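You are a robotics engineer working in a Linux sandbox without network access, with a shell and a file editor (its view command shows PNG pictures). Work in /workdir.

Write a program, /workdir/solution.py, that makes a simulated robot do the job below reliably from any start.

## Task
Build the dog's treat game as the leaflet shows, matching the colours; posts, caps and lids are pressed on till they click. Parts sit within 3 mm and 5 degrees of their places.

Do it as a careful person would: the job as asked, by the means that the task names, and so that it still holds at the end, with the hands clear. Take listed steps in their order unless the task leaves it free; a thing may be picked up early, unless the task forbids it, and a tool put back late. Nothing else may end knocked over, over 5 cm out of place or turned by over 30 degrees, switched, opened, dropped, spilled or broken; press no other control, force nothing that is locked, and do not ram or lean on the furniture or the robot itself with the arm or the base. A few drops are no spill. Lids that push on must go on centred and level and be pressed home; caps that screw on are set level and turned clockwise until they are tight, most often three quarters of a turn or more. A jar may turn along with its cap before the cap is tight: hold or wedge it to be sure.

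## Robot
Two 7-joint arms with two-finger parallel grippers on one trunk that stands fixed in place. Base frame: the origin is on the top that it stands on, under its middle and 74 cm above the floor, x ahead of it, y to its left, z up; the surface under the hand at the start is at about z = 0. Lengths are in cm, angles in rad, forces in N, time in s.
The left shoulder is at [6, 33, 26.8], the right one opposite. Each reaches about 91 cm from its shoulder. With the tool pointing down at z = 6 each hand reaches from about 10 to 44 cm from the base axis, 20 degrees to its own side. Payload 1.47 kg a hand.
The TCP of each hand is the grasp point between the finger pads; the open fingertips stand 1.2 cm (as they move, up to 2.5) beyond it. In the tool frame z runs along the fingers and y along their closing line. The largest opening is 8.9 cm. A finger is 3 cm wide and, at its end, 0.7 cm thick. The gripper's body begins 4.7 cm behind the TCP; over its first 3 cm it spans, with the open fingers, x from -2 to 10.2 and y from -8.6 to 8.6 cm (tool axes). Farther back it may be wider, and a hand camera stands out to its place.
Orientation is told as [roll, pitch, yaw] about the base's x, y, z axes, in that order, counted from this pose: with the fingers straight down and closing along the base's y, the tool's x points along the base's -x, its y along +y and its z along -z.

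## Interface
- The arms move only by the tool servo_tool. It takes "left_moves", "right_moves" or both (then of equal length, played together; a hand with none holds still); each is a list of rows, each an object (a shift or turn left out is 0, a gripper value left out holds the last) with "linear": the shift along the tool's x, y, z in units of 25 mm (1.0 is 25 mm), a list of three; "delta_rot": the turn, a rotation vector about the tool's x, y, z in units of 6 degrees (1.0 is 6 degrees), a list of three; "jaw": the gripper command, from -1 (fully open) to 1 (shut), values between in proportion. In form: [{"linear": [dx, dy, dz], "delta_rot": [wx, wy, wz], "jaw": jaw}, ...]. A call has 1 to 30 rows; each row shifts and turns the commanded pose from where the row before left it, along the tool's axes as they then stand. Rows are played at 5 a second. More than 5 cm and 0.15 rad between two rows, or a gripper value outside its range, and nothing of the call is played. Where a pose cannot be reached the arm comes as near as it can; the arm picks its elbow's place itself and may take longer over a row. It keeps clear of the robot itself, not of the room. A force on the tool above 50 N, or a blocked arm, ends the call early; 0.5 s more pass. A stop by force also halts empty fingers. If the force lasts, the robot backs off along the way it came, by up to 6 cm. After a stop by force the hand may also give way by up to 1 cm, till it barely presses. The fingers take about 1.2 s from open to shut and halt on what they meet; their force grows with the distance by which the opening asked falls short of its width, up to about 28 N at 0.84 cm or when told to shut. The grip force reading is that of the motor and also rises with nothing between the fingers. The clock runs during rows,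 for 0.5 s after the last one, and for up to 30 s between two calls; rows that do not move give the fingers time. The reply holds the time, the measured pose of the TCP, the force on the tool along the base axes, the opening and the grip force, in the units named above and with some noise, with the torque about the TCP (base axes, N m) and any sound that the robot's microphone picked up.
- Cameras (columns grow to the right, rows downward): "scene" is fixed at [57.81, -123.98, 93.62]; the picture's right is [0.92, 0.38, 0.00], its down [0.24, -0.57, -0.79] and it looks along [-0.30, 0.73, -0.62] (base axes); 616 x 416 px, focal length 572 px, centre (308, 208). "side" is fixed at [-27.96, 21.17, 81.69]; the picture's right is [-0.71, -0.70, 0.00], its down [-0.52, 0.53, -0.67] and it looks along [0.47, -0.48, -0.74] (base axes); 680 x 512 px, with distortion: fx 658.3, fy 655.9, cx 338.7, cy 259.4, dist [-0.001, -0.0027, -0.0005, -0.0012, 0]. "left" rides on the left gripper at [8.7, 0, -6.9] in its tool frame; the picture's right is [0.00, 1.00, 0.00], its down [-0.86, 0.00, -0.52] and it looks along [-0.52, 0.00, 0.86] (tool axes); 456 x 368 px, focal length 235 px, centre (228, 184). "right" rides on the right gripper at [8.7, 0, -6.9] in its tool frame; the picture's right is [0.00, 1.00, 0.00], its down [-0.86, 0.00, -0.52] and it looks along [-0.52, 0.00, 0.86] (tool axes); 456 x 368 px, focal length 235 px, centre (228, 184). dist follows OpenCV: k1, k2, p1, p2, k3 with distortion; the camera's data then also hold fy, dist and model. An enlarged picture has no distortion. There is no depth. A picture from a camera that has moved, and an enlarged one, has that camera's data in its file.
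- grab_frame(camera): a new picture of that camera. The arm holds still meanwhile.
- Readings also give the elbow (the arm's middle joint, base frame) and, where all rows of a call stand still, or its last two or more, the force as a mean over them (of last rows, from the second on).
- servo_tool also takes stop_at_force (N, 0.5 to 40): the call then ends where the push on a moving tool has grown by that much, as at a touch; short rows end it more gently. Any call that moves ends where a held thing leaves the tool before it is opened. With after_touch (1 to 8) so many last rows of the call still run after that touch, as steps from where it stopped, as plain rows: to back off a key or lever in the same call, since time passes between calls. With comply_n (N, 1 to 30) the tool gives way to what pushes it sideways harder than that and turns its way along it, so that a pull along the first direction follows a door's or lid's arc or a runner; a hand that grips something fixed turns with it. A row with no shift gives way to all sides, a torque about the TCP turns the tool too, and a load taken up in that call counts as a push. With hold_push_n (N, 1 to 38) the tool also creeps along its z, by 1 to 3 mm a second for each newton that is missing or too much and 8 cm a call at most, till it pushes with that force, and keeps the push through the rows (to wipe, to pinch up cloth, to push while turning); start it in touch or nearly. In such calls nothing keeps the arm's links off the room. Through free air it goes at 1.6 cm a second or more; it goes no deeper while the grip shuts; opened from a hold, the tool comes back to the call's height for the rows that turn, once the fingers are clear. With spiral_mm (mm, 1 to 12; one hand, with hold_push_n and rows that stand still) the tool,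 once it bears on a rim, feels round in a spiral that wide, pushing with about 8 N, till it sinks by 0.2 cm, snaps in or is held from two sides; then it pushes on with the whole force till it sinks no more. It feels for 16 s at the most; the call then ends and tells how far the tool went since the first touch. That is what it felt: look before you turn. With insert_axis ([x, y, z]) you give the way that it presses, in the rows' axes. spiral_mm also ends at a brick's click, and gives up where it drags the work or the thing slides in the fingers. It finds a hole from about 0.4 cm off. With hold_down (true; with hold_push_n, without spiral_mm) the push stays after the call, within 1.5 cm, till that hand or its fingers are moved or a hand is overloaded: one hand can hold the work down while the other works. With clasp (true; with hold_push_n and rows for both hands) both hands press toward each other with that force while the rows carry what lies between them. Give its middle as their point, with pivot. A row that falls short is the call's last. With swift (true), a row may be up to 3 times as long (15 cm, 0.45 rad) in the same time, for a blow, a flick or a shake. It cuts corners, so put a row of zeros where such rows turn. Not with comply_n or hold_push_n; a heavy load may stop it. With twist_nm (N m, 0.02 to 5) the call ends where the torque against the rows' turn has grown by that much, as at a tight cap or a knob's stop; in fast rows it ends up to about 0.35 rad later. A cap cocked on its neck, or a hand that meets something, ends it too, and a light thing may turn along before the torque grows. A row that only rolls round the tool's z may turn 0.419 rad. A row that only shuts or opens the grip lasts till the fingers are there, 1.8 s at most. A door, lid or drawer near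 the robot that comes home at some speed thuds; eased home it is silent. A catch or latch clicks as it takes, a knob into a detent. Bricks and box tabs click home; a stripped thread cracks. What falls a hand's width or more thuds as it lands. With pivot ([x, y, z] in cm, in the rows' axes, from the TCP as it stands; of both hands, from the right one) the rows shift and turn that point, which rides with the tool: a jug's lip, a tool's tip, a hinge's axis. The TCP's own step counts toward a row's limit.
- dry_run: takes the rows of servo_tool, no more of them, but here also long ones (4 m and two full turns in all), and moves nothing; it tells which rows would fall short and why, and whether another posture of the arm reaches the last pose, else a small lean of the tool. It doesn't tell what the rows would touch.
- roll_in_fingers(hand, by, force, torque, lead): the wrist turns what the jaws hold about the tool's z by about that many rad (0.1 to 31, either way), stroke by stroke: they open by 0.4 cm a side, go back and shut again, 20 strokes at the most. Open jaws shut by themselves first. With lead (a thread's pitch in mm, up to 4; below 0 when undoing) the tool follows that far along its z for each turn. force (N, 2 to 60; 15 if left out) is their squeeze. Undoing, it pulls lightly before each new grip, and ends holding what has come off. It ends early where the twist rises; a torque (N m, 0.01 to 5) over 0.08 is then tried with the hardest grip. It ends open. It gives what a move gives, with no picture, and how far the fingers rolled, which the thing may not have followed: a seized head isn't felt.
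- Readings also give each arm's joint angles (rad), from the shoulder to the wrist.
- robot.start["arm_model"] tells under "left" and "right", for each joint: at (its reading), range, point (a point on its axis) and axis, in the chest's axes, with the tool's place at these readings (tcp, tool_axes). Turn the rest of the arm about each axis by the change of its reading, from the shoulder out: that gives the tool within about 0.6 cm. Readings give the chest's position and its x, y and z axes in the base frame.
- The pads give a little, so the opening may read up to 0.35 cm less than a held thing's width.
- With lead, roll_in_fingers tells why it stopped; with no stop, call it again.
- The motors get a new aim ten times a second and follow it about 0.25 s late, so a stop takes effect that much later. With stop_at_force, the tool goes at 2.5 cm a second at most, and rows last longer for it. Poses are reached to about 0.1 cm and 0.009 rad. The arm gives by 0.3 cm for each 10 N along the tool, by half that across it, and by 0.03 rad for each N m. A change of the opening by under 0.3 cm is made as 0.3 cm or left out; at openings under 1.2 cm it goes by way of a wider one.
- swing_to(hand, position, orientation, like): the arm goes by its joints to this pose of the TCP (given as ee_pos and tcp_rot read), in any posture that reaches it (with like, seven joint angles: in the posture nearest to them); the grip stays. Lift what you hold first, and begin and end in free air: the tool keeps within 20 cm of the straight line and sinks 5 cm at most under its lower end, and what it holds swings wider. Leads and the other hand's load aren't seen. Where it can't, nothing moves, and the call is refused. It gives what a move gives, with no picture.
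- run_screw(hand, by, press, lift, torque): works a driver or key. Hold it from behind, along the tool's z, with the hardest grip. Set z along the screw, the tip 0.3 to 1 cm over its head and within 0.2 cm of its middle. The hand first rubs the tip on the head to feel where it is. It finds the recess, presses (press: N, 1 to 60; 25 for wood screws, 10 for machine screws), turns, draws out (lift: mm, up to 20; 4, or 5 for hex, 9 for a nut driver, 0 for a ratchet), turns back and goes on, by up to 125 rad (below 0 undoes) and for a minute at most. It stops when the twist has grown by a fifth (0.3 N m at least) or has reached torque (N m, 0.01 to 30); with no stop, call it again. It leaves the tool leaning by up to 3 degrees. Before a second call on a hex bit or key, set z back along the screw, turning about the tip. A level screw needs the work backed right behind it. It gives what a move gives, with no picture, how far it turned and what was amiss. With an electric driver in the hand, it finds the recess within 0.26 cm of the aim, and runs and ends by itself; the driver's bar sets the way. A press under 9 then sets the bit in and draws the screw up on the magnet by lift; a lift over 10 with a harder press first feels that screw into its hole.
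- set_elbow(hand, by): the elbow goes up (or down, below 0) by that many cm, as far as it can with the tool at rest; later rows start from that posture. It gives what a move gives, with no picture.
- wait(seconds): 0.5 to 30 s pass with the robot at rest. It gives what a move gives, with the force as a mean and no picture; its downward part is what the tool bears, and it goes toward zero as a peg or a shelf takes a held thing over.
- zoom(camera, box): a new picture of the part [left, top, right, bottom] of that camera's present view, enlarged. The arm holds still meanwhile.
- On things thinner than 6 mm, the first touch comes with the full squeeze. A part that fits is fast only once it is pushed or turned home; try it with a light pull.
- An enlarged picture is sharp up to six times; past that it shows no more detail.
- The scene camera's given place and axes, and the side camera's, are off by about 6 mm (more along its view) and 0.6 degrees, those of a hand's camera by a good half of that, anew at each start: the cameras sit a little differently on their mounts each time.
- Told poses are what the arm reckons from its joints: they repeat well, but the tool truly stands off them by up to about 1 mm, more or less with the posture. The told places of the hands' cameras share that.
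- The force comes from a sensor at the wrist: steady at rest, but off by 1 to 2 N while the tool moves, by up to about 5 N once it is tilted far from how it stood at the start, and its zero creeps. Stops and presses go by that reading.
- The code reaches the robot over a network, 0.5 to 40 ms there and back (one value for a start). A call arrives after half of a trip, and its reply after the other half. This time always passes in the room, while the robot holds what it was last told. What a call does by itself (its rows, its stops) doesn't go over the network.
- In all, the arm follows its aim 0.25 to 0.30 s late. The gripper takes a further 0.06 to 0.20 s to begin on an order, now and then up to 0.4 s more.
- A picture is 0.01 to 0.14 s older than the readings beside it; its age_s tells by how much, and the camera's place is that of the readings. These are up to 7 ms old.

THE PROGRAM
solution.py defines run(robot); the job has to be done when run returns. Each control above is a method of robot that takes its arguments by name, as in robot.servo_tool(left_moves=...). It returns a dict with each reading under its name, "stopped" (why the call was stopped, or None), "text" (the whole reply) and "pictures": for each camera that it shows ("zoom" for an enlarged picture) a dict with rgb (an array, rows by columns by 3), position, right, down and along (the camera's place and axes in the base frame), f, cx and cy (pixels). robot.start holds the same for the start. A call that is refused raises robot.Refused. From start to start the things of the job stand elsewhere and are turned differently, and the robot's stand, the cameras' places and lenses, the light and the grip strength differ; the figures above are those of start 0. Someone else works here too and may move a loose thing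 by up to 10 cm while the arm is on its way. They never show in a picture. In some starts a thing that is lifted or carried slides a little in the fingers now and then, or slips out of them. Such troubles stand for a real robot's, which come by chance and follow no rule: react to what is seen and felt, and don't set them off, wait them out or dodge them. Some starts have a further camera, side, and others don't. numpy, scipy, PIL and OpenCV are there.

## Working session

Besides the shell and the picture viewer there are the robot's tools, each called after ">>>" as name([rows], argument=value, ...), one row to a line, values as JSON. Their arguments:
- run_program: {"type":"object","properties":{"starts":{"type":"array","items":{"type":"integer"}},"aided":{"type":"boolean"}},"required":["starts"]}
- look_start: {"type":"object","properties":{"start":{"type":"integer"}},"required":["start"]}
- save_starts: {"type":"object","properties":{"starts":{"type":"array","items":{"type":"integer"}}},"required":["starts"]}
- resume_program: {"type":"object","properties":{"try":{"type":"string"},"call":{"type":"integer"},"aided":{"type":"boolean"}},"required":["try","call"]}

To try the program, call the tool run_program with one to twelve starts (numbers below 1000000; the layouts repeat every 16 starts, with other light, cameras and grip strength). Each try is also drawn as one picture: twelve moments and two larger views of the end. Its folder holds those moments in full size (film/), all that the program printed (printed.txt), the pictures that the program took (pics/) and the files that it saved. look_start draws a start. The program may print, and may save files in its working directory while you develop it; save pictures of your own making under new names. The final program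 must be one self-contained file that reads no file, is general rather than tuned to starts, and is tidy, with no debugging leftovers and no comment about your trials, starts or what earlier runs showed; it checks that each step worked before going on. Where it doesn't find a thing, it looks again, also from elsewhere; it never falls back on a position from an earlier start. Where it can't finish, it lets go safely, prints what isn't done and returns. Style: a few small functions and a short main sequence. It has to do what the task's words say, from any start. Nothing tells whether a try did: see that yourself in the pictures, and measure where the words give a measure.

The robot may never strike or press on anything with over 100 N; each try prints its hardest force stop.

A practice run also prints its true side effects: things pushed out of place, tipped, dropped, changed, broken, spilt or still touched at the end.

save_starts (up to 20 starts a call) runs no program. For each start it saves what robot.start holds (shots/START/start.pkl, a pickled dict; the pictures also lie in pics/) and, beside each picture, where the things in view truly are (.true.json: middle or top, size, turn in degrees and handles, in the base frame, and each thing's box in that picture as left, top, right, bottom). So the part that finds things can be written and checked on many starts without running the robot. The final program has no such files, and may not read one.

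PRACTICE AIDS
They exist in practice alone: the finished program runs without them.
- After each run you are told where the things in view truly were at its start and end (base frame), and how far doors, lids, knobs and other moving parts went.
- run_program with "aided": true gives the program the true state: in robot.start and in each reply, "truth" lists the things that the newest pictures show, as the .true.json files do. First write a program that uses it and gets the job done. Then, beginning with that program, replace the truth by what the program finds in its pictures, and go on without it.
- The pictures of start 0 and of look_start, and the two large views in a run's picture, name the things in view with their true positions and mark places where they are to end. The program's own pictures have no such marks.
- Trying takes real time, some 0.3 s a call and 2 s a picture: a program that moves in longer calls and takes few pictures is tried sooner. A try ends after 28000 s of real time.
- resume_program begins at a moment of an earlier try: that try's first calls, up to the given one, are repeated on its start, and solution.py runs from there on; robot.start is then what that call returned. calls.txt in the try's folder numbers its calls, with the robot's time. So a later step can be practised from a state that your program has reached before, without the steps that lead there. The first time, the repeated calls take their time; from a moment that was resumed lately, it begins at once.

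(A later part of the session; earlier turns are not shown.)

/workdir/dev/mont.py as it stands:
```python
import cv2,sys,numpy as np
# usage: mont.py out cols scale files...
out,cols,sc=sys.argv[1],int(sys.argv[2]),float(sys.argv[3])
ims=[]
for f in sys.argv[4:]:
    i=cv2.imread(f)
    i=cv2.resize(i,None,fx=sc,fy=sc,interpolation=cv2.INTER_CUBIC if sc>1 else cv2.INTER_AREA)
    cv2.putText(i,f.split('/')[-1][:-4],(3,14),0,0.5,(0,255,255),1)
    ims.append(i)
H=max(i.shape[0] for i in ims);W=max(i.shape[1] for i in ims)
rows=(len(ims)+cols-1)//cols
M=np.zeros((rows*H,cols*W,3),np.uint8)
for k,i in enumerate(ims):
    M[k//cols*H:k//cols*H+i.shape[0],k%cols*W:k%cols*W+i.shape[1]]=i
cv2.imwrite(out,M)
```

>>> run_program(starts=[0,2,3,5,6,7,8,9,10,14])

```text
start 0: the program ran to its end; ended at 276 s after 179 calls; force stops 0; side effects: none; picture: runs/014_start0/film.png
truly, at the start (base frame, cm): treat game board middle [27.2, -27.0, 1.4], turned -91.0 degrees; green cup middle [33.1, -47.0, 2.3], turned 82.0 degrees; green cup middle [32.3, -54.8, 2.3], turned 71.0 degrees; green cup middle [23.0, -58.8, 2.3], turned 129.0 degrees; treat tube middle [22.1, -48.7, 5.0], turned -74.0 degrees; treat tube middle [8.7, -62.0, 5.0], turned -79.0 degrees; red post middle [11.9, 0.7, 6.0], turned -62.0 degrees; red post cap middle [26.6, 15.2, 1.0], turned -108.0 degrees; yellow post middle [22.6, 8.8, 6.0], turned -110.0 degrees; yellow post cap middle [21.0, 0.0, 1.0], turned -88.0 degrees; blue post middle [15.1, -4.7, 6.0], turned -101.0 degrees; blue post cap middle [40.0, -9.6, 1.0], turned -117.0 degrees; orange lid middle [30.3, -7.6, 0.8], turned 99.0 degrees; orange lid middle [45.2, -0.3, 0.8], turned 118.0 degrees; leaflet middle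 [61.7, -22.0, 13.3], turned -88.0 degrees
truly, at the end (base frame, cm): treat game board middle [27.4, -27.0, 1.4], turned -91.0 degrees; green cup middle [33.1, -47.0, 2.3], turned 82.0 degrees; green cup middle [32.3, -54.8, 2.3], turned 71.0 degrees; green cup middle [23.0, -58.8, 2.3], turned 129.0 degrees; treat tube middle [22.1, -48.7, 5.0], turned -74.0 degrees; treat tube middle [8.7, -62.0, 5.0], turned -79.0 degrees; red post middle [31.5, -17.4, 6.9], turned -91.0 degrees; red post cap middle [26.6, 15.2, 1.0], turned -108.0 degrees; yellow post middle [31.4, -27.0, 6.9], turned -91.0 degrees; yellow post cap middle [21.0, 0.0, 1.0], turned -88.0 degrees; blue post middle [31.3, -36.6, 6.9], turned 89.0 degrees; blue post cap middle [40.0, -9.6, 1.0], turned -117.0 degrees; orange lid middle [30.3, -7.6, 0.8], turned 99.0 degrees; orange lid middle [45.2, -0.3, 0.8], turned 118.0 degrees
tube: it was not made out

start 2: the program ran to its end; ended at 512 s after 341 calls; force stops 0; side effects: treat lid0 is still touched; picture: runs/014_start2/film.png
truly, at the start (base frame, cm): treat game board middle [27.7, -22.5, 1.4], turned -83.0 degrees; green cup middle [22.9, -48.0, 2.3], turned 89.0 degrees; green cup middle [40.2, -56.3, 2.3], turned 123.0 degrees; green cup middle [34.4, -65.0, 2.3], turned 92.0 degrees; treat tube middle [14.2, -46.1, 5.0], turned -98.0 degrees; treat tube middle [17.2, -61.5, 5.0], turned -114.0 degrees; red post middle [8.6, 5.0, 6.0], turned -65.0 degrees; red post cap middle [26.1, 14.6, 1.0], turned -114.0 degrees; yellow post middle [12.9, -5.1, 6.0], turned -69.0 degrees; yellow post cap middle [25.6, 7.9, 1.0], turned -66.0 degrees; blue post middle [9.9, -11.3, 6.0], turned -129.0 degrees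; blue post cap middle [18.9, -0.9, 1.0], turned -62.0 degrees; orange lid middle [30.9, -1.8, 0.8], turned 94.0 degrees; orange lid middle [35.7, 13.8, 0.8], turned 70.0 degrees; leaflet middle [56.6, -22.7, 13.3], turned -97.0 degrees
truly, at the end (base frame, cm): treat game board middle [27.8, -22.4, 1.4], turned -83.0 degrees; green cup middle [22.9, -48.0, 2.3], turned 89.0 degrees; green cup middle [40.2, -56.3, 2.3], turned 123.0 degrees; green cup middle [34.4, -65.0, 2.3], turned 92.0 degrees; treat tube middle [32.4, -26.6, 9.1], turned 97.0 degrees; treat tube middle [31.2, -17.2, 9.1], turned 97.0 degrees; red post middle [30.6, -12.4, 6.9], turned -83.0 degrees; red post cap middle [30.6, -12.4, 12.7], turned -83.0 degrees; yellow post middle [31.8, -21.9, 6.9], turned -83.0 degrees; yellow post cap middle [31.8, -21.9, 12.7], turned 7.0 degrees; blue post middle [33.0, -31.4, 6.9], turned 97.0 degrees; blue post cap middle [33.0, -31.4, 12.8], turned -172.0 degrees; orange lid middle [28.8, 3.8, 0.8], turned 97.0 degrees; orange lid middle [35.7, 13.8, 0.8], turned 70.0 degrees; leaflet middle [56.6, -22.7, 13.3], turned -97.0 degrees
orange lid: stopped in row 8 (right hand): the force on the tool changed by as much as was asked; the commanded pose now lies on the row's line, as far along as the tool got

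start 3: the program crashed; ended at 37 s after 18 calls; force stops 0; side effects: none; picture: runs/014_start3/film.png
truly, at the start (base frame, cm): treat game board middle [45.2, -0.8, 1.4], turned -178.0 degrees; green cup middle [22.8, -10.5, 2.3], turned 19.0 degrees; green cup middle [20.9, -0.6, 2.3], turned 19.0 degrees; green cup middle [5.1, 9.0, 2.3], turned -20.0 degrees; treat tube middle [22.2, 13.1, 5.0], turned 158.0 degrees; treat tube middle [12.1, 20.8, 5.0], turned 178.0 degrees; red post middle [69.6, 23.4, 6.0], turned -176.0 degrees; red post cap middle [71.7, 12.4, 1.0], turned -146.0 degrees; yellow post middle [79.2, 10.2, 6.0], turned 150.0 degrees; yellow post cap middle [79.0, 3.6, 1.0], turned 159.0 degrees; blue post middle [61.4, 17.6, 6.0], turned 154.0 degrees; blue post cap middle [65.3, 5.8, 1.0], turned 179.0 degrees; orange lid middle [69.0, -0.8, 0.8], turned -6.0 degrees; orange lid middle [79.7, -6.1, 0.8], turned -12.0 degrees; leaflet middle [55.3, -25.9, 13.3], turned -167.0 degrees
truly, at the end (base frame, cm): treat game board middle [45.2, -0.8, 1.4], turned -178.0 degrees; green cup middle [22.8, -10.5, 2.3], turned 19.0 degrees; green cup middle [20.9, -0.6, 2.3], turned 19.0 degrees; green cup middle [5.1, 9.0, 2.3], turned -20.0 degrees; treat tube middle [22.2, 13.1, 5.0], turned 158.0 degrees; treat tube middle [12.1, 20.8, 5.0], turned 178.0 degrees; red post middle [69.6, 23.4, 6.0], turned -176.0 degrees; red post cap middle [71.7, 12.4, 1.0], turned -146.0 degrees; yellow post middle [79.2, 10.2, 6.0], turned 150.0 degrees; yellow post cap middle [79.0, 3.6, 1.0], turned 159.0 degrees; blue post middle [61.4, 17.6, 6.0], turned 154.0 degrees; blue post cap middle [65.3, 5.8, 1.0], turned 179.0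 degrees; orange lid middle [69.0, -0.8, 0.8], turned -6.0 degrees; orange lid middle [79.7, -6.1, 0.8], turned -12.0 degrees
Traceback (most recent call last):
  File "solution.py", line 961, in run
    survey(bench)
    ~~~~~~^^^^^^^
  File "solution.py", line 700, in survey
    views.append(bench.overview(moved(bench.board.pose, spot)))
                 ~~~~~~~~~~~~~~^^^^^^^^^^^^^^^^^^^^^^^^^^^^^^^
  File "solution.py", line 619, in overview
    arm.travel(arm.from_polar(np.clip(radius - 10, 24, 60), azimuth + aside, height, 0, 0, -0.45), height)
    ~~~~~~~~~~^^^^^^^^^^^^^^^^^^^^^^^^^^^^^^^^^^^^^^^^^^^^^^^^^^^^^^^^^^^^^^^^^^^^^^^^^^^^^^^^^^^^^^^^^^^^
  File "solution.py", line 571, in travel
    self.go(*self.arc(self.pose, goal, height))
    ~~~~~~~^^^^^^^^^^^^^^^^^^^^^^^^^^^^^^^^^^^^
  File "solution.py", line 511, in go
    raise Trouble(stopped or f'the {self.side} hand fell short of its aim')
<run_path>.Trouble: stopped in row 18 (right hand): the arm was blocked (forearm on something outside); the commanded pose is now the measured one

start 5: the program ran to its end; ended at 780 s after 504 calls; force stops 0; side effects: none; picture: runs/014_start5/film.png
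truly, at the start (base frame, cm): treat game board middle [30.7, -23.3, 1.4], turned -89.0 degrees; green cup middle [39.6, -44.7, 2.3], turned 98.0 degrees; green cup middle [34.6, -53.0, 2.3], turned 56.0 degrees; green cup middle [40.6, -65.6, 2.3], turned 67.0 degrees; treat tube middle [17.8, -47.4, 5.0], turned -114.0 degrees; treat tube middle [19.7, -61.0, 5.0], turned -101.0 degrees; red post middle [12.6, 11.3, 6.0], turned -113.0 degrees; red post cap middle [20.8, 10.8, 1.0], turned -98.0 degrees; yellow post middle [12.6, -8.6, 6.0], turned -94.0 degrees; yellow post cap middle [27.0, 5.3, 1.0], turned -87.0 degrees; blue post middle [20.7, 0.9, 6.0], turned -84.0 degrees; blue post cap middle [26.1, -4.2, 1.0], turned -101.0 degrees; orange lid middle [33.3, -3.5, 0.8], turned 112.0 degrees; orange lid middle [29.7, 13.5, 0.8], turned 120.0 degrees; leaflet middle [59.9, -30.1, 13.3], turned -81.0 degrees
truly, at the end (base frame, cm): treat game board middle [30.8, -23.0, 1.4], turned -89.0 degrees; green cup middle [26.4, -13.4, 4.2], turned -88.0 degrees; green cup middle [26.6, -23.0, 4.2], turned -110.0 degrees; green cup middle [26.6, -32.6, 4.2], turned -73.0 degrees; treat tube middle [34.9, -27.9, 9.1], turned 91.0 degrees; treat tube middle [34.8, -18.3, 9.1], turned 91.0 degrees; red post middle [34.7, -13.4, 6.9], turned -89.0 degrees; red post cap middle [34.7, -13.4, 12.7], turned -89.0 degrees; yellow post middle [34.8, -23.0, 6.9], turned -90.0 degrees; yellow post cap middle [34.8, -23.0, 12.7], turned -90.0 degrees; blue post middle [34.9, -32.6, 6.9], turned -89.0 degrees; blue post cap middle [34.9, -32.6, 12.7], turned 91.0 degrees; orange lid middle [34.8, -18.3, 13.8], turned 113.0 degrees; orange lid middle [34.9, -27.9, 13.8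], turned 152.0 degrees

start 6: the program ran to its end; ended at 663 s after 426 calls; force stops 0; side effects: none; picture: runs/014_start6/film.png
truly, at the start (base frame, cm): treat game board middle [31.4, -28.8, 1.4], turned -93.0 degrees; green cup middle [28.0, -52.5, 2.3], turned 51.0 degrees; green cup middle [38.0, -55.5, 2.3], turned 65.0 degrees; green cup middle [34.7, -64.8, 2.3], turned 90.0 degrees; treat tube middle [10.1, -46.7, 5.0], turned -74.0 degrees; treat tube middle [15.4, -63.3, 5.0], turned -104.0 degrees; red post middle [8.2, -4.6, 6.0], turned -102.0 degrees; red post cap middle [28.2, 8.6, 1.0], turned -97.0 degrees; yellow post middle [18.5, 1.6, 6.0], turned -87.0 degrees; yellow post cap middle [21.9, -8.3, 1.0], turned -88.0 degrees; blue post middle [16.0, -18.3, 6.0], turned -78.0 degrees; blue post cap middle [29.6, -4.7, 1.0], turned -83.0 degrees; orange lid middle [44.2, -7.0, 0.8], turned 59.0 degrees; orange lid middle [28.3, 2.3, 0.8], turned 89.0 degrees; leaflet middle [60.3, -33.4, 13.3], turned -89.0 degrees
truly, at the end (base frame, cm): treat game board middle [31.5, -28.8, 1.4], turned -93.0 degrees; green cup middle [28.0, -52.5, 2.3], turned 51.0 degrees; green cup middle [27.9, -19.0, 4.2], turned -99.0 degrees; green cup middle [27.2, -28.5, 4.2], turned -61.0 degrees; treat tube middle [35.2, -34.0, 9.1], turned 86.0 degrees; treat tube middle [35.8, -24.3, 9.1], turned 87.0 degrees; red post middle [36.1, -19.4, 6.9], turned -93.0 degrees; red post cap middle [36.1, -19.4, 12.7], turned -94.0 degrees; yellow post middle [35.5, -29.0, 6.9], turned -93.0 degrees; yellow post cap middle [35.5, -29.0, 12.7], turned -93.0 degrees; blue post middle [34.9, -38.6, 6.9], turned -94.0 degrees; blue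 post cap middle [34.9, -38.6, 12.7], turned 86.0 degrees; orange lid middle [35.9, -24.3, 13.8], turned 113.0 degrees; orange lid middle [35.2, -34.0, 13.8], turned 117.0 degrees; leaflet middle [60.3, -33.4, 13.3], turned -89.0 degrees
green cup: stopped in row 13 (right hand): the held thing left the tool; the commanded pose is now the measured one

start 7: the program ran to its end; ended at 656 s after 420 calls; force stops 0; side effects: none; picture: runs/014_start7/film.png
truly, at the start (base frame, cm): treat game board middle [24.6, -23.3, 1.4], turned -103.0 degrees; green cup middle [33.8, -45.8, 2.3], turned 106.0 degrees; green cup middle [22.3, -47.2, 2.3], turned 97.0 degrees; green cup middle [39.9, -58.5, 2.3], turned 108.0 degrees; treat tube middle [14.1, -49.5, 5.0], turned -105.0 degrees; treat tube middle [21.9, -62.7, 5.0], turned -78.0 degrees; red post middle [12.3, 11.4, 6.0], turned -73.0 degrees; red post cap middle [23.7, 15.0, 1.0], turned -122.0 degrees; yellow post middle [11.7, 2.5, 6.0], turned -120.0 degrees; yellow post cap middle [41.4, -5.9, 1.0], turned -70.0 degrees; blue post middle [21.4, -2.9, 6.0], turned -90.0 degrees; blue post cap middle [29.1, -0.6, 1.0], turned -88.0 degrees; orange lid middle [43.2, 2.1, 0.8], turned 85.0 degrees; orange lid middle [33.4, 10.6, 0.8], turned 118.0 degrees; leaflet middle [59.7, -24.2, 13.3], turned -93.0 degrees
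truly, at the end (base frame, cm): treat game board middle [24.6, -23.3, 1.4], turned -103.0 degrees; green cup middle [40.6, -48.0, 2.3], turned 107.0 degrees; green cup middle [22.3, -47.2, 2.3], turned 97.0 degrees; green cup middle [22.6, -12.9, 4.2], turned -71.0 degrees; treat tube middle [27.4, -28.9, 9.1], turned 77.0 degrees; treat tube middle [29.6, -19.5, 9.1], turned 77.0 degrees; red post middle [30.7, -14.9, 6.9], turned -103.0 degrees; red post cap middle [30.7, -14.9, 12.7], turned -103.0 degrees; yellow post middle [28.5, -24.2, 6.9], turned -104.0 degrees; yellow post cap middle [28.5, -24.2, 12.8], turned -14.0 degrees; blue post middle [26.3, -33.6, 6.9], turned -103.0 degrees; blue post cap middle [26.3, -33.6, 12.7], turned -103.0 degrees; orange lid middle [29.6, -19.5, 13.8], turned 126.0 degrees; orange lid middle [27.4, -28.9, 13.8], turned 133.0 degrees; leaflet middle [59.7, -24.2, 13.3], turned -93.0 degrees
green cup: the fingers closed to 0.0 cm

start 8: the program ran to its end; ended at 394 s after 255 calls; force stops 0; side effects: none; picture: runs/014_start8/film.png
truly, at the start (base frame, cm): treat game board middle [33.7, -28.7, 1.4], turned -82.0 degrees; green cup middle [36.4, -49.2, 2.3], turned 66.0 degrees; green cup middle [27.5, -59.3, 2.3], turned 87.0 degrees; green cup middle [40.4, -69.9, 2.3], turned 67.0 degrees; treat tube middle [16.1, -47.7, 5.0], turned -77.0 degrees; treat tube middle [17.1, -66.2, 5.0], turned -73.0 degrees; red post middle [18.1, 9.3, 6.0], turned -126.0 degrees; red post cap middle [26.8, 10.2, 1.0], turned -113.0 degrees; yellow post middle [19.6, -1.5, 6.0], turned -72.0 degrees; yellow post cap middle [31.8, 1.9, 1.0], turned -71.0 degrees; blue post middle [19.6, -8.9,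 6.0], turned -110.0 degrees; blue post cap middle [31.1, -8.4, 1.0], turned -93.0 degrees; orange lid middle [39.3, -5.9, 0.8], turned 95.0 degrees; orange lid middle [42.4, 8.1, 0.8], turned 99.0 degrees; leaflet middle [60.8, -19.7, 13.3], turned -78.0 degrees
truly, at the end (base frame, cm): treat game board middle [33.8, -28.6, 1.4], turned -82.0 degrees; green cup middle [36.4, -49.2, 2.3], turned 66.0 degrees; green cup middle [27.5, -59.3, 2.3], turned 87.0 degrees; green cup middle [40.4, -69.9, 2.3], turned 67.0 degrees; treat tube middle [38.4, -32.7, 9.1], turned -82.0 degrees; treat tube middle [37.2, -23.3, 9.1], turned 98.0 degrees; red post middle [36.5, -18.5, 6.9], turned 98.0 degrees; red post cap middle [36.5, -18.5, 12.7], turned -82.0 degrees; yellow post middle [37.8, -28.1, 6.9], turned -81.0 degrees; yellow post cap middle [34.1, 11.4, 1.0], turned -69.0 degrees; blue post middle [39.1, -37.6, 6.9], turned 99.0 degrees; blue post cap middle [31.1, -8.4, 1.0], turned -93.0 degrees; orange lid middle [39.3, -5.9, 0.8], turned 95.0 degrees; orange lid middle [42.4, 8.1, 0.8], turned 99.0 degrees; leaflet middle [60.8, -19.7, 13.3], turned -78.0 degrees
yellow cap: the fingers closed to 0.0 cm

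start 9: the program ran to its end; ended at 382 s after 256 calls; force stops 0; side effects: none; picture: runs/014_start9/film.png
truly, at the start (base frame, cm): treat game board middle [30.5, -23.7, 1.4], turned -65.0 degrees; green cup middle [35.3, -45.9, 2.3], turned 59.0 degrees; green cup middle [42.7, -54.3, 2.3], turned 80.0 degrees; green cup middle [40.4, -64.8, 2.3], turned 73.0 degrees; treat tube middle [20.0, -48.1, 5.0], turned -56.0 degrees; treat tube middle [21.4, -62.2, 5.0], turned -77.0 degrees; red post middle [9.9, 0.2, 6.0], turned -96.0 degrees; red post cap middle [19.6, 15.5, 1.0], turned -74.0 degrees; yellow post middle [11.4, 5.5, 6.0], turned -101.0 degrees; yellow post cap middle [22.1, 9.0, 1.0], turned -86.0 degrees; blue post middle [11.4, -11.7, 6.0], turned -68.0 degrees; blue post cap middle [15.6, -2.6, 1.0], turned -88.0 degrees; orange lid middle [37.4, -0.4, 0.8], turned 92.0 degrees; orange lid middle [46.2, 1.2, 0.8], turned 77.0 degrees; leaflet middle [62.1, -24.0, 13.3], turned -90.0 degrees
truly, at the end (base frame, cm): treat game board middle [30.6, -23.6, 1.4], turned -66.0 degrees; green cup middle [35.3, -45.9, 2.3], turned 59.0 degrees; green cup middle [42.7, -54.3, 2.3], turned 80.0 degrees; green cup middle [40.4, -64.8, 2.3], turned 73.0 degrees; treat tube middle [36.2, -26.2, 9.1], turned -65.0 degrees; treat tube middle [32.2, -17.6, 9.1], turned 115.0 degrees; red post middle [30.2, -13.2, 6.9], turned -65.0 degrees; red post cap middle [30.2, -13.2, 12.7], turned -66.0 degrees; yellow post middle [34.2, -22.0, 6.9], turned -66.0 degrees; yellow post cap middle [14.2, 13.3, 1.0], turned -89.0 degrees; blue post middle [38.2, -30.7, 6.9], turned -66.0 degrees; blue post cap middle [15.6, -2.6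, 1.0], turned -88.0 degrees; orange lid middle [37.4, -0.4, 0.8], turned 92.0 degrees; orange lid middle [46.2, 1.2, 0.8], turned 77.0 degrees
yellow cap: the fingers closed to 0.0 cm

start 10: the program ran to its end; ended at 257 s after 167 calls; force stops 0; side effects: none; picture: runs/014_start10/film.png
truly, at the start (base frame, cm): treat game board middle [23.7, -23.0, 1.4], turned -81.0 degrees; green cup middle [29.2, -43.3, 2.3], turned 101.0 degrees; green cup middle [35.5, -56.5, 2.3], turned 71.0 degrees; green cup middle [30.6, -66.9, 2.3], turned 81.0 degrees; treat tube middle [18.5, -46.7, 5.0], turned -70.0 degrees; treat tube middle [21.7, -64.3, 5.0], turned -118.0 degrees; red post middle [17.4, 15.8, 6.0], turned -114.0 degrees; red post cap middle [15.8, 6.2, 1.0], turned -51.0 degrees; yellow post middle [8.7, 2.8, 6.0], turned -57.0 degrees; yellow post cap middle [24.3, 4.5, 1.0], turned -85.0 degrees; blue post middle [12.5, -3.2, 6.0], turned -115.0 degrees; blue post cap middle [20.0, -1.6, 1.0], turned -84.0 degrees; orange lid middle [43.5, -0.8, 0.8], turned 98.0 degrees; orange lid middle [26.5, 14.3, 0.8], turned 107.0 degrees; leaflet middle [62.0, -23.5, 13.3], turned -98.0 degrees
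truly, at the end (base frame, cm): treat game board middle [23.8, -22.9, 1.4], turned -81.0 degrees; green cup middle [29.2, -43.3, 2.3], turned 101.0 degrees; green cup middle [35.5, -56.5, 2.3], turned 71.0 degrees; green cup middle [30.6, -66.9, 2.3], turned 81.0 degrees; treat tube middle [18.5, -46.7, 5.0], turned -70.0 degrees; treat tube middle [21.8, -64.3, 5.0], turned -121.0 degrees; red post middle [26.1, -12.8, 6.9], turned -81.0 degrees; red post cap middle [15.8, 6.2, 1.0], turned -51.0 degrees; yellow post middle [27.7, -22.3, 6.9], turned -81.0 degrees; yellow post cap middle [24.3, 4.5, 1.0], turned -85.0 degrees; blue post middle [29.3, -31.7, 6.9], turned 100.0 degrees; blue post cap middle [20.0, -1.6, 1.0], turned -84.0 degrees; orange lid middle [43.5, -0.8, 0.8], turned 98.0 degrees; orange lid middle [26.5, 14.3, 0.8], turned 107.0 degrees
tube: stopped in row 1 (right hand): the held thing left the tool; the commanded pose is now the measured one

start 14: the program ran to its end; ended at 336 s after 220 calls; force stops 0; side effects: none; picture: runs/014_start14/film.png
truly, at the start (base frame, cm): treat game board middle [24.0, -26.5, 1.4], turned -92.0 degrees; green cup middle [38.2, -35.4, 2.3], turned 62.0 degrees; green cup middle [39.3, -44.3, 2.3], turned 94.0 degrees; green cup middle [33.6, -66.3, 2.3], turned 117.0 degrees; treat tube middle [16.7, -48.6, 5.0], turned -58.0 degrees; treat tube middle [14.0, -62.6, 5.0], turned -85.0 degrees; red post middle [12.4, 9.9, 6.0], turned -83.0 degrees; red post cap middle [21.5, 11.0, 1.0], turned -113.0 degrees; yellow post middle [9.3, -6.2, 6.0], turned -61.0 degrees; yellow post cap middle [41.3, -6.8, 1.0], turned -77.0 degrees; blue post middle [15.0, -7.2, 6.0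], turned -61.0 degrees; blue post cap middle [22.6, -6.9, 1.0], turned -103.0 degrees; orange lid middle [37.5, 2.9, 0.8], turned 98.0 degrees; orange lid middle [46.2, 9.8, 0.8], turned 105.0 degrees; leaflet middle [59.2, -32.8, 13.3], turned -83.0 degrees
truly, at the end (base frame, cm): treat game board middle [24.1, -26.6, 1.4], turned -92.0 degrees; green cup middle [38.2, -35.4, 2.3], turned 62.0 degrees; green cup middle [39.3, -44.3, 2.3], turned 94.0 degrees; green cup middle [33.6, -66.3, 2.3], turned 117.0 degrees; treat tube middle [28.0, -31.5, 9.1], turned 88.0 degrees; treat tube middle [28.2, -21.9, 9.1], turned 88.0 degrees; red post middle [28.3, -17.1, 6.9], turned -91.0 degrees; red post cap middle [24.9, 10.3, 1.3], turned -173.0 degrees; yellow post middle [28.1, -26.7, 6.9], turned -91.0 degrees; yellow post cap middle [41.3, -6.8, 1.0], turned -77.0 degrees; blue post middle [27.8, -36.3, 6.9], turned -92.0 degrees; blue post cap middle [22.6, -6.9, 1.0], turned -103.0 degrees; orange lid middle [37.5, 2.9, 0.8], turned 98.0 degrees; orange lid middle [46.2, 9.8, 0.8], turned 105.0 degrees
red cap: stopped in row 11 (right hand): the held thing left the tool; the commanded pose is now the measured one
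```

```bash
cd /workdir/runs && for s in 0; do echo "## $s"; tail -7 014_start$s/log.txt | cut -c1-150; done; for s in 2 8 6 10 14 3; do echo "## $s"; tail -6 014_start$s/moves.txt | sed 's/q=.*el=/el=/' | cut -c1-190; done; grep -h "heard" 014_*/moves.txt | grep -o "heard[^']*" | sort | uniq -c
```

```text
## 0
find tube 0.31 0.56 [ 22.59 -49.14]
plan tube right 1.75 [22.43 -0.77 10.13 -0.52 -0.    0.  ] [27.69  0.4  14.23  1.16  0.    0.  ]
find tube 0.16 0 [ 22.08 -49.13]
find tube 0.31 0.58 [ 22.58 -49.13]
plan tube right 1.75 [22.46 -0.77 10.13 -0.51 -0.    0.  ] [27.69  0.4  14.23  1.16  0.    0.  ]
find tube 0.17 0 [ 22.11 -49.15]
find tube 0.31 0.58 [ 22.61 -49.15]
## 2
t=502.5 right p=[31.15, -1.81, 18.38] F=[0.2, 0.5, 0.5] gap=6.95 el=[5.1, -32.19, 56.5]  []
t=503.4 right p=[31.1, -1.81, 11.65] F=[-0.2, 0.6, -0.4] gap=6.95 el=[7.91, -29.91, 56.3]  []
t=504.5 right p=[31.08, -1.85, 11.59] F=[0.0, 0.2, -0.1] gap=6.95 el=[7.9, -29.99, 56.41]  []
t=507.4 right p=[30.88, -1.73, 11.68] F=[0.2, 0.3, -0.1] gap=6.95 el=[7.89, -29.9, 56.29]  []
t=509.9 right p=[30.89, -1.79, 6.65] F=[0.0, 0.0, -0.1] gap=6.95 el=[10.8, -27.81, 55.71]  []
t=512.4 right p=[31.0, -1.71, 2.97] F=[0.2, 0.0, 0.6] gap=6.95 el=[13.31, -25.9, 54.8] stopped in row 8 (right hand): the force on the tool changed by as much as was asked; the commanded pos
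## 8
t=385.2 right p=[31.83, 1.97, 11.46] F=[0.3, 0.2, 0.1] gap=5.76 el=[11.09, -28.31, 55.81]  []
t=386.3 right p=[31.85, 1.95, 11.49] F=[0.5, 0.2, -0.1] gap=5.76 el=[11.0, -28.3, 55.8]  []
t=387.8 right p=[31.77, 1.83, 11.58] F=[0.3, 0.3, -0.2] gap=5.76 el=[10.61, -28.41, 55.8]  []
t=390.4 right p=[31.75, 1.86, 6.6] F=[0.5, 0.5, 0.0] gap=5.76 el=[14.71, -27.19, 54.69]  []
t=392.5 right p=[31.77, 1.88, 2.64] F=[0.4, 0.4, 0.1] gap=5.79 el=[17.91, -26.09, 53.19]  []
t=394.1 right p=[31.78, 1.9, 2.58] F=[0.2, 0.2, -0.3] gap=0.0 el=[18.0, -26.1, 53.21]  []
## 6
t=648.7 right p=[34.68, -64.89, 9.65] F=[0.1, -0.2, 0.0] gap=3.85 el=[11.69, -37.68, 55.59]  []
t=650.8 right p=[34.65, -64.9, 5.75] F=[-0.2, 0.0, 0.2] gap=3.85 el=[14.49, -38.8, 54.69]  []
t=652.2 right p=[34.65, -64.9, 5.75] F=[0.0, -0.1, 0.2] gap=1.87 el=[14.49, -38.8, 54.69]  []
t=653.4 right p=[34.64, -64.88, 8.78] F=[-0.3, -0.2, -0.1] gap=1.87 el=[12.29, -37.92, 55.5]  []
t=660.0 right p=[33.64, -35.44, 31.93] F=[-0.1, -0.3, -0.1] gap=1.87 el=[-8.79, -38.22, 52.1]  []
t=662.9 right p=[27.46, -28.52, 21.79] F=[0.1, 0.3, 0.2] gap=0.0 el=[-11.68, -45.39, 47.3] stopped in row 13 (right hand): the held thing left the tool; the commanded pose is now the measure
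## 10
t=248.1 right p=[21.75, -64.28, 19.19] F=[0.6, 0.1, -0.3] gap=6.4 el=[-1.79, -30.91, 55.4]  []
t=250.6 right p=[21.79, -64.25, 14.19] F=[0.5, 0.0, 0.0] gap=6.4 el=[0.41, -32.6, 56.0]  []
t=252.9 right p=[21.67, -64.36, 10.1] F=[0.5, 0.5, 0.1] gap=6.4 el=[2.9, -34.39, 56.42]  []
t=254.8 right p=[21.72, -64.39, 10.15] F=[0.6, 0.3, 0.3] gap=4.4 el=[2.9, -34.39, 56.42]  []
t=255.9 right p=[21.69, -64.36, 13.22] F=[0.6, 0.3, 0.2] gap=4.4 el=[0.5, -33.11, 56.1]  []
t=256.6 right p=[21.66, -64.28, 14.79] F=[0.3, 0.3, 0.0] gap=1.05 el=[-0.4, -32.5, 55.89] stopped in row 1 (right hand): the held thing left the tool; the commanded pose is now the measured 
## 14
t=325.9 right p=[21.53, 11.02, 11.58] F=[-0.4, 0.3, 0.3] gap=5.92 el=[11.3, -24.88, 54.99]  []
t=328.4 right p=[21.44, 11.06, 6.63] F=[-0.5, 0.3, 0.3] gap=5.92 el=[13.49, -22.61, 53.71]  []
t=330.6 right p=[21.53, 11.1, 2.7] F=[-0.5, 0.3, 0.6] gap=5.92 el=[15.19, -20.59, 52.29]  []
t=332.0 right p=[21.58, 11.07, 2.71] F=[-0.2, 0.3, 0.8] gap=3.79 el=[15.19, -20.59, 52.29]  []
t=333.4 right p=[21.59, 11.03, 5.69] F=[-0.5, 0.5, 0.0] gap=3.79 el=[13.89, -22.2, 53.41]  []
t=335.9 right p=[23.93, 7.54, 32.01] F=[-0.2, 0.3, 0.3] gap=0.0 el=[4.91, -30.9, 56.5] stopped in row 11 (right hand): the held thing left the tool; the commanded pose is now the measured on
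## 3
t=23.5 right p=[39.64, -29.82, 44.62] F=[-0.8, 0.2, 0.3] gap=0.0 el=[-10.4, -37.31, 51.29]  []
t=25.3 right p=[39.02, -33.05, 45.07] F=[-0.9, 0.4, 0.5] gap=0.0 el=[-12.88, -34.4, 49.82]  []
t=26.1 right p=[39.03, -33.05, 45.07] F=[-0.8, 0.4, 0.2] gap=0.0 el=[-12.88, -34.4, 49.82]  []
t=27.2 right p=[39.03, -33.05, 45.07] F=[-0.9, 0.3, 0.4] gap=0.0 el=[-12.88, -34.4, 49.82]  []
t=31.3 left p=[33.18, 40.0, 45.02] F=[-0.1, 0.3, -0.1] gap=0.0 el=[-5.5, 36.0, 54.11]  []
t=36.5 right p=[13.32, -6.17, 35.82] F=[0.6, 0.9, 0.5] gap=0.0 el=[-12.71, -49.2, 43.29] stopped in row 18 (right hand): the arm was blocked (forearm on something outside); the commanded pos
     47 heard: snap
      2 heard: thud
```

```bash
cd /workdir && ls runs/014_start14/film | tr '\n' ' '; python3 dev/mont.py dev/a.png 3 1 $(ls runs/014_start0/fit*.jpg | tail -2) $(ls runs/014_start0/pics/*right.png | tail -1) $(ls runs/014_start3/film/* | tail -2) $(ls runs/014_start14/film/* | tail -1)
```

```text
00_0s.png 01_22s.png 02_47s.png 03_67s.png 04_89s.png 05_107s.png 06_139s.png 07_166s.png 08_196s.png 09_231s.png 10_288s.png 11_336s.png 
```

View /workdir/dev/a.png

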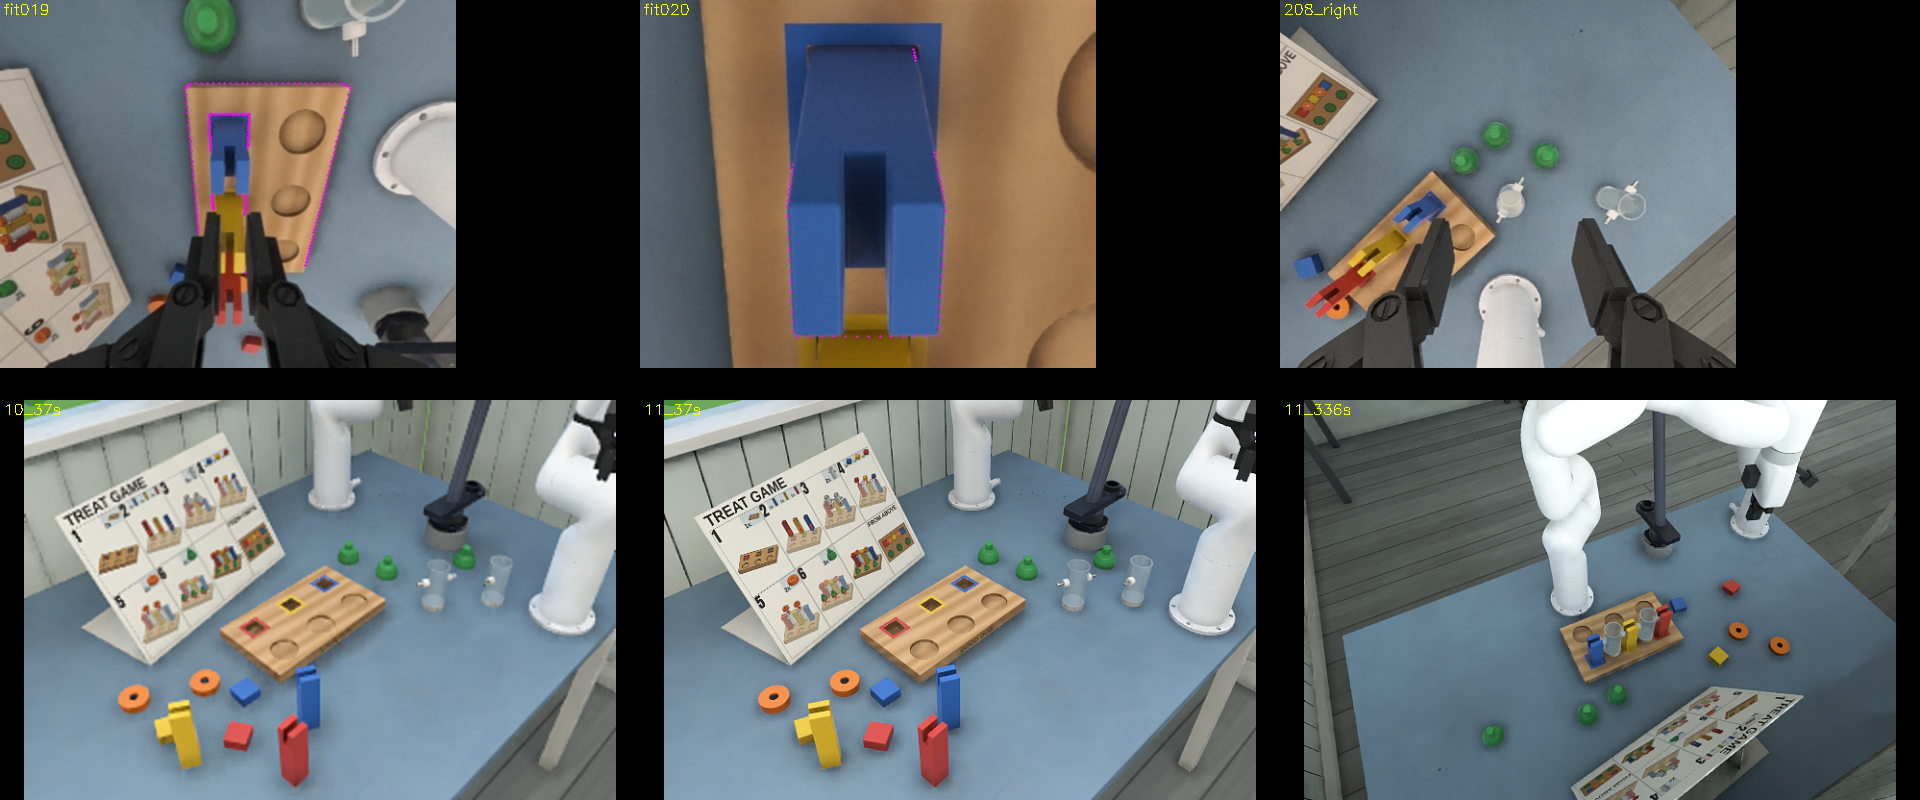

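```bash
cd /workdir && wc -l src/*.py && cat src/a_geometry.py src/b_kit.py
```

```text
   80 src/a_geometry.py
  129 src/b_kit.py
  245 src/c_vision.py
  132 src/d_arm.py
  123 src/e_bench.py
  268 src/f_steps.py
  977 total
"""Builds the dog's treat game: posts, tubes, caps, lids and cups, in the leaflet's order.

Lengths are in cm, angles in rad. A pose is a 4 x 4 matrix.
"""
from dataclasses import dataclass
from functools import lru_cache
from itertools import product

import cv2
import numpy as np
from numpy.linalg import inv, norm
from scipy.optimize import least_squares
from scipy.spatial import ConvexHull
from scipy.spatial.transform import Rotation


# ---------------------------------------------------------------- geometry

def pose(position=(0, 0, 0), turn=(0, 0, 0)):
    """The pose with this position and this rotation vector."""
    T = np.eye(4)
    T[:3, :3], T[:3, 3] = Rotation.from_rotvec(turn).as_matrix(), position
    return T


def shift(x=0., y=0., z=0.):
    return pose((x, y, z))


def turn(x=0., y=0., z=0.):
    return pose(turn=(x, y, z))


def turn_of(T):
    return Rotation.from_matrix(T[:3, :3]).as_rotvec()


def heading_of(direction):
    return np.arctan2(direction[1], direction[0])


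def moved(T, points):
    return np.asarray(points) @ T[:3, :3].T + T[:3, 3]


def wrap(angle):
    return (angle + np.pi) % (2 * np.pi) - np.pi


def box(xs, ys, zs):
    return np.array(list(product(xs, ys, zs)), float)


def lathe(*rings, n=36):
    """Points on circles about z, each given as (radius, height)."""
    a = np.arange(n) * 2 * np.pi / n
    return np.vstack([np.c_[r * np.cos(a), r * np.sin(a), np.full(n, z)] for r, z in rings])


def faces_of(points):
    """The planes that bound the points' convex hull."""
    return np.unique(ConvexHull(points).equations.round(3), axis=0)


def outside(faces, points):
    """How far each point lies outside each plane."""
    return points @ faces[:, :3].T + faces[:, 3]


def hides(faces, eye, points):
    """Whether that convex solid is in the way from the eye to each point."""
    a, b = outside(faces, eye), outside(faces, points)
    crossing = a / (a - b + 1e-12)
    return np.where(a >= b, crossing, 0).max(1) < np.minimum(np.where(a < b, crossing, 1).min(1), 1)


def hand_pose(position, heading, tilt=0.):
    """Fingers down, the camera's side toward heading; tilt leans the fingers that way."""
    return pose(position, (0, 0, heading)) @ turn(x=np.pi) @ turn(y=tilt)



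# ---------------------------------------------------------------- the kit and the hand
# A part's frame has its origin in the middle of its foot, z up and x along its slot or pins.
# The board's x runs along the row of sockets.

SOCKETS = {'red': -9.6, 'yellow': 0., 'blue': 9.6}
SOCKET_ROW, WELL_ROW, BOARD_TOP = 4., -4.2, 2.7


@dataclass
class Kind:
    symmetry: int           # turns about z that leave it the same; 0 for a round one
    width: float = 0.       # between the fingers
    grip: float = 0.        # height down to which the fingertips take it
    seat: float = 0.        # height of its foot in the finished game
    depth: float = 0.       # how far it sinks from the first touch to there
    edge: float = 0.        # from its axis to the edge that goes in first; below 0 if it goes over its mate
    hover: float = 0.       # from this far above, the camera sees it and its place apart
    press_gap: float = 0.   # opening of the fingertips that press it home; 0 if it does not click


KINDS = {
    'board': Kind(1),
    'post': Kind(2, 3.0, 9.0, 0.9, 1.8, 2.12, 12., 1.3),
    'tube': Kind(2, 4.4, 7.8, 4.1, 2.65, 0., 7.5),
    'cap': Kind(4, 3.8, 0.25, 11.7, 1.2, -2.2, 6.5, 1.3),
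    'lid': Kind(0, 5.0, 0.25, 13.05, 1.05, -2.25, 8.5, 2.2),
    'cup': Kind(0, 1.86, 3.3, 1.9, 0.8, 2.5, 11.),
}


@dataclass
class Piece:
    """A convex solid, or a hole in one, whose outline is looked for in the pictures."""
    corners: np.ndarray
    colour: str
    hole: bool = False


def square(half, *heights):
    return box((-half, half), (-half, half), heights)


def board_pieces(colour):
    pieces = [Piece(box((-14.5, 14.5), (-8.5, 8.5), (0.3, BOARD_TOP)), colour)]
    for name, x in SOCKETS.items():
        pieces += [Piece(square(half, BOARD_TOP) + (x, SOCKET_ROW, 0), name, hole)
                   for half, hole in ((2.2, False), (1.56, True))]
    return pieces


def tube_pieces(colour):
    bosses = [moved(shift(z=6.5) @ turn(y=side * np.pi / 2), lathe((0.8, 2.15), (0.8, 3.1))) for side in (1, -1)]
    return [Piece(lathe((2.2, 10)), colour), Piece(lathe((1.93, 10)), colour, True),
            Piece(lathe((2.2, 0), (2.2, 0.8)), colour)] + [Piece(boss, colour) for boss in bosses]


SHAPES = {
    'board': board_pieces,
    'post': lambda colour: [Piece(square(1.486, 0.01, 11.99), colour)],
    'tube': tube_pieces,
    'cap': lambda colour: [Piece(square(1.885, 0.01, 1.99), colour)],
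    'lid': lambda colour: [Piece(lathe((2.5, 0), (2.5, 1.5)), colour)],
    'cup': lambda colour: [Piece(lathe((2.5, 0), (2.5, 1.2), (1.7, 3.1)), colour),
                           Piece(lathe((0.93, 3), (0.93, 4.6)), colour)],
}


class Thing:
    def __init__(self, name, colour, place=None):
        self.name, self.colour, self.kind = name, colour, KINDS[name]
        self.pieces = SHAPES[name](colour)
        self.corners = np.vstack([piece.corners for piece in self.pieces])
        self.middle, self.height = (self.corners.min(0) + self.corners.max(0)) / 2, self.corners[:, 2].max()
        pins = box((-4.5, 4.5), (0,), (6.5,)) if name == 'tube' else self.corners[:0]
        self.faces = faces_of(np.vstack([self.corners, pins]))
        self.place = None if place is None else shift(*place, self.kind.seat)   # on the board
        self.local = self.base = None   # once it is built in, its base is the board and it moves with that
        self.clicked = False

    def __str__(self):
        return self.name if self.name in ('board', 'tube') else f'{self.colour} {self.name}'

    @property
    def pose(self):
        return self.base.pose @ self.local if self.base else self.local

    @pose.setter
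    def pose(self, T):
        self.local = inv(self.base.pose) @ T if self.base else T

    def centre(self):
        return moved(self.pose, self.middle)

    def upright(self):
        return self.pose[2, 2] > 0.9

    def hull(self):
        return self.faces @ inv(self.pose)


def parts_in_order():
    sockets = [(colour, (x, SOCKET_ROW)) for colour, x in SOCKETS.items()]
    between = [(x / 2, SOCKET_ROW) for x in SOCKETS.values() if x]
    return ([Thing('post', *socket) for socket in sockets] + [Thing('tube', 'pale', place) for place in between]
            + [Thing('cap', *socket) for socket in sockets] + [Thing('lid', 'orange', place) for place in between]
            + [Thing('cup', 'green', (x, WELL_ROW)) for x in SOCKETS.values()])


def tip_depth(gap):
    """How far the fingertips stand beyond the TCP."""
    return np.interp(gap, (1.8, 3.8, 5, 6.5, 8.9), (2.5, 2.4, 2.26, 1.97, 1.2))


def finger_boxes(gap):
    """The fingers as ranges of x, y and z in the tool's frame."""
    y, tip = gap / 2, tip_depth(gap)
    one = [((-1.5, 1.5), (y, y + 0.8), (tip - 1.7, tip)), ((-1.5, 1.5), (y, y + 1.9), (tip - 4.2, tip - 1.7)),
           ((-2, 2), (y, y + 4.2), (-8, tip - 4.7))]
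    return one + [(xs, (-ys[1], -ys[0]), zs) for xs, ys, zs in one]


@lru_cache
def hand_points(gap):
    """Points that fill the fingers, the hand's body and its camera."""
    body = [((-6.2, 4), (-6, 6), (-22, -7.7)), ((2, 10.2), (-2.2, 2.2), (-13, -4.7))]
    return np.vstack([box(*(np.linspace(a, b, min(5, int((b - a) / 0.9) + 2)) for a, b in ranges))
                      for ranges in finger_boxes(gap) + body])
```

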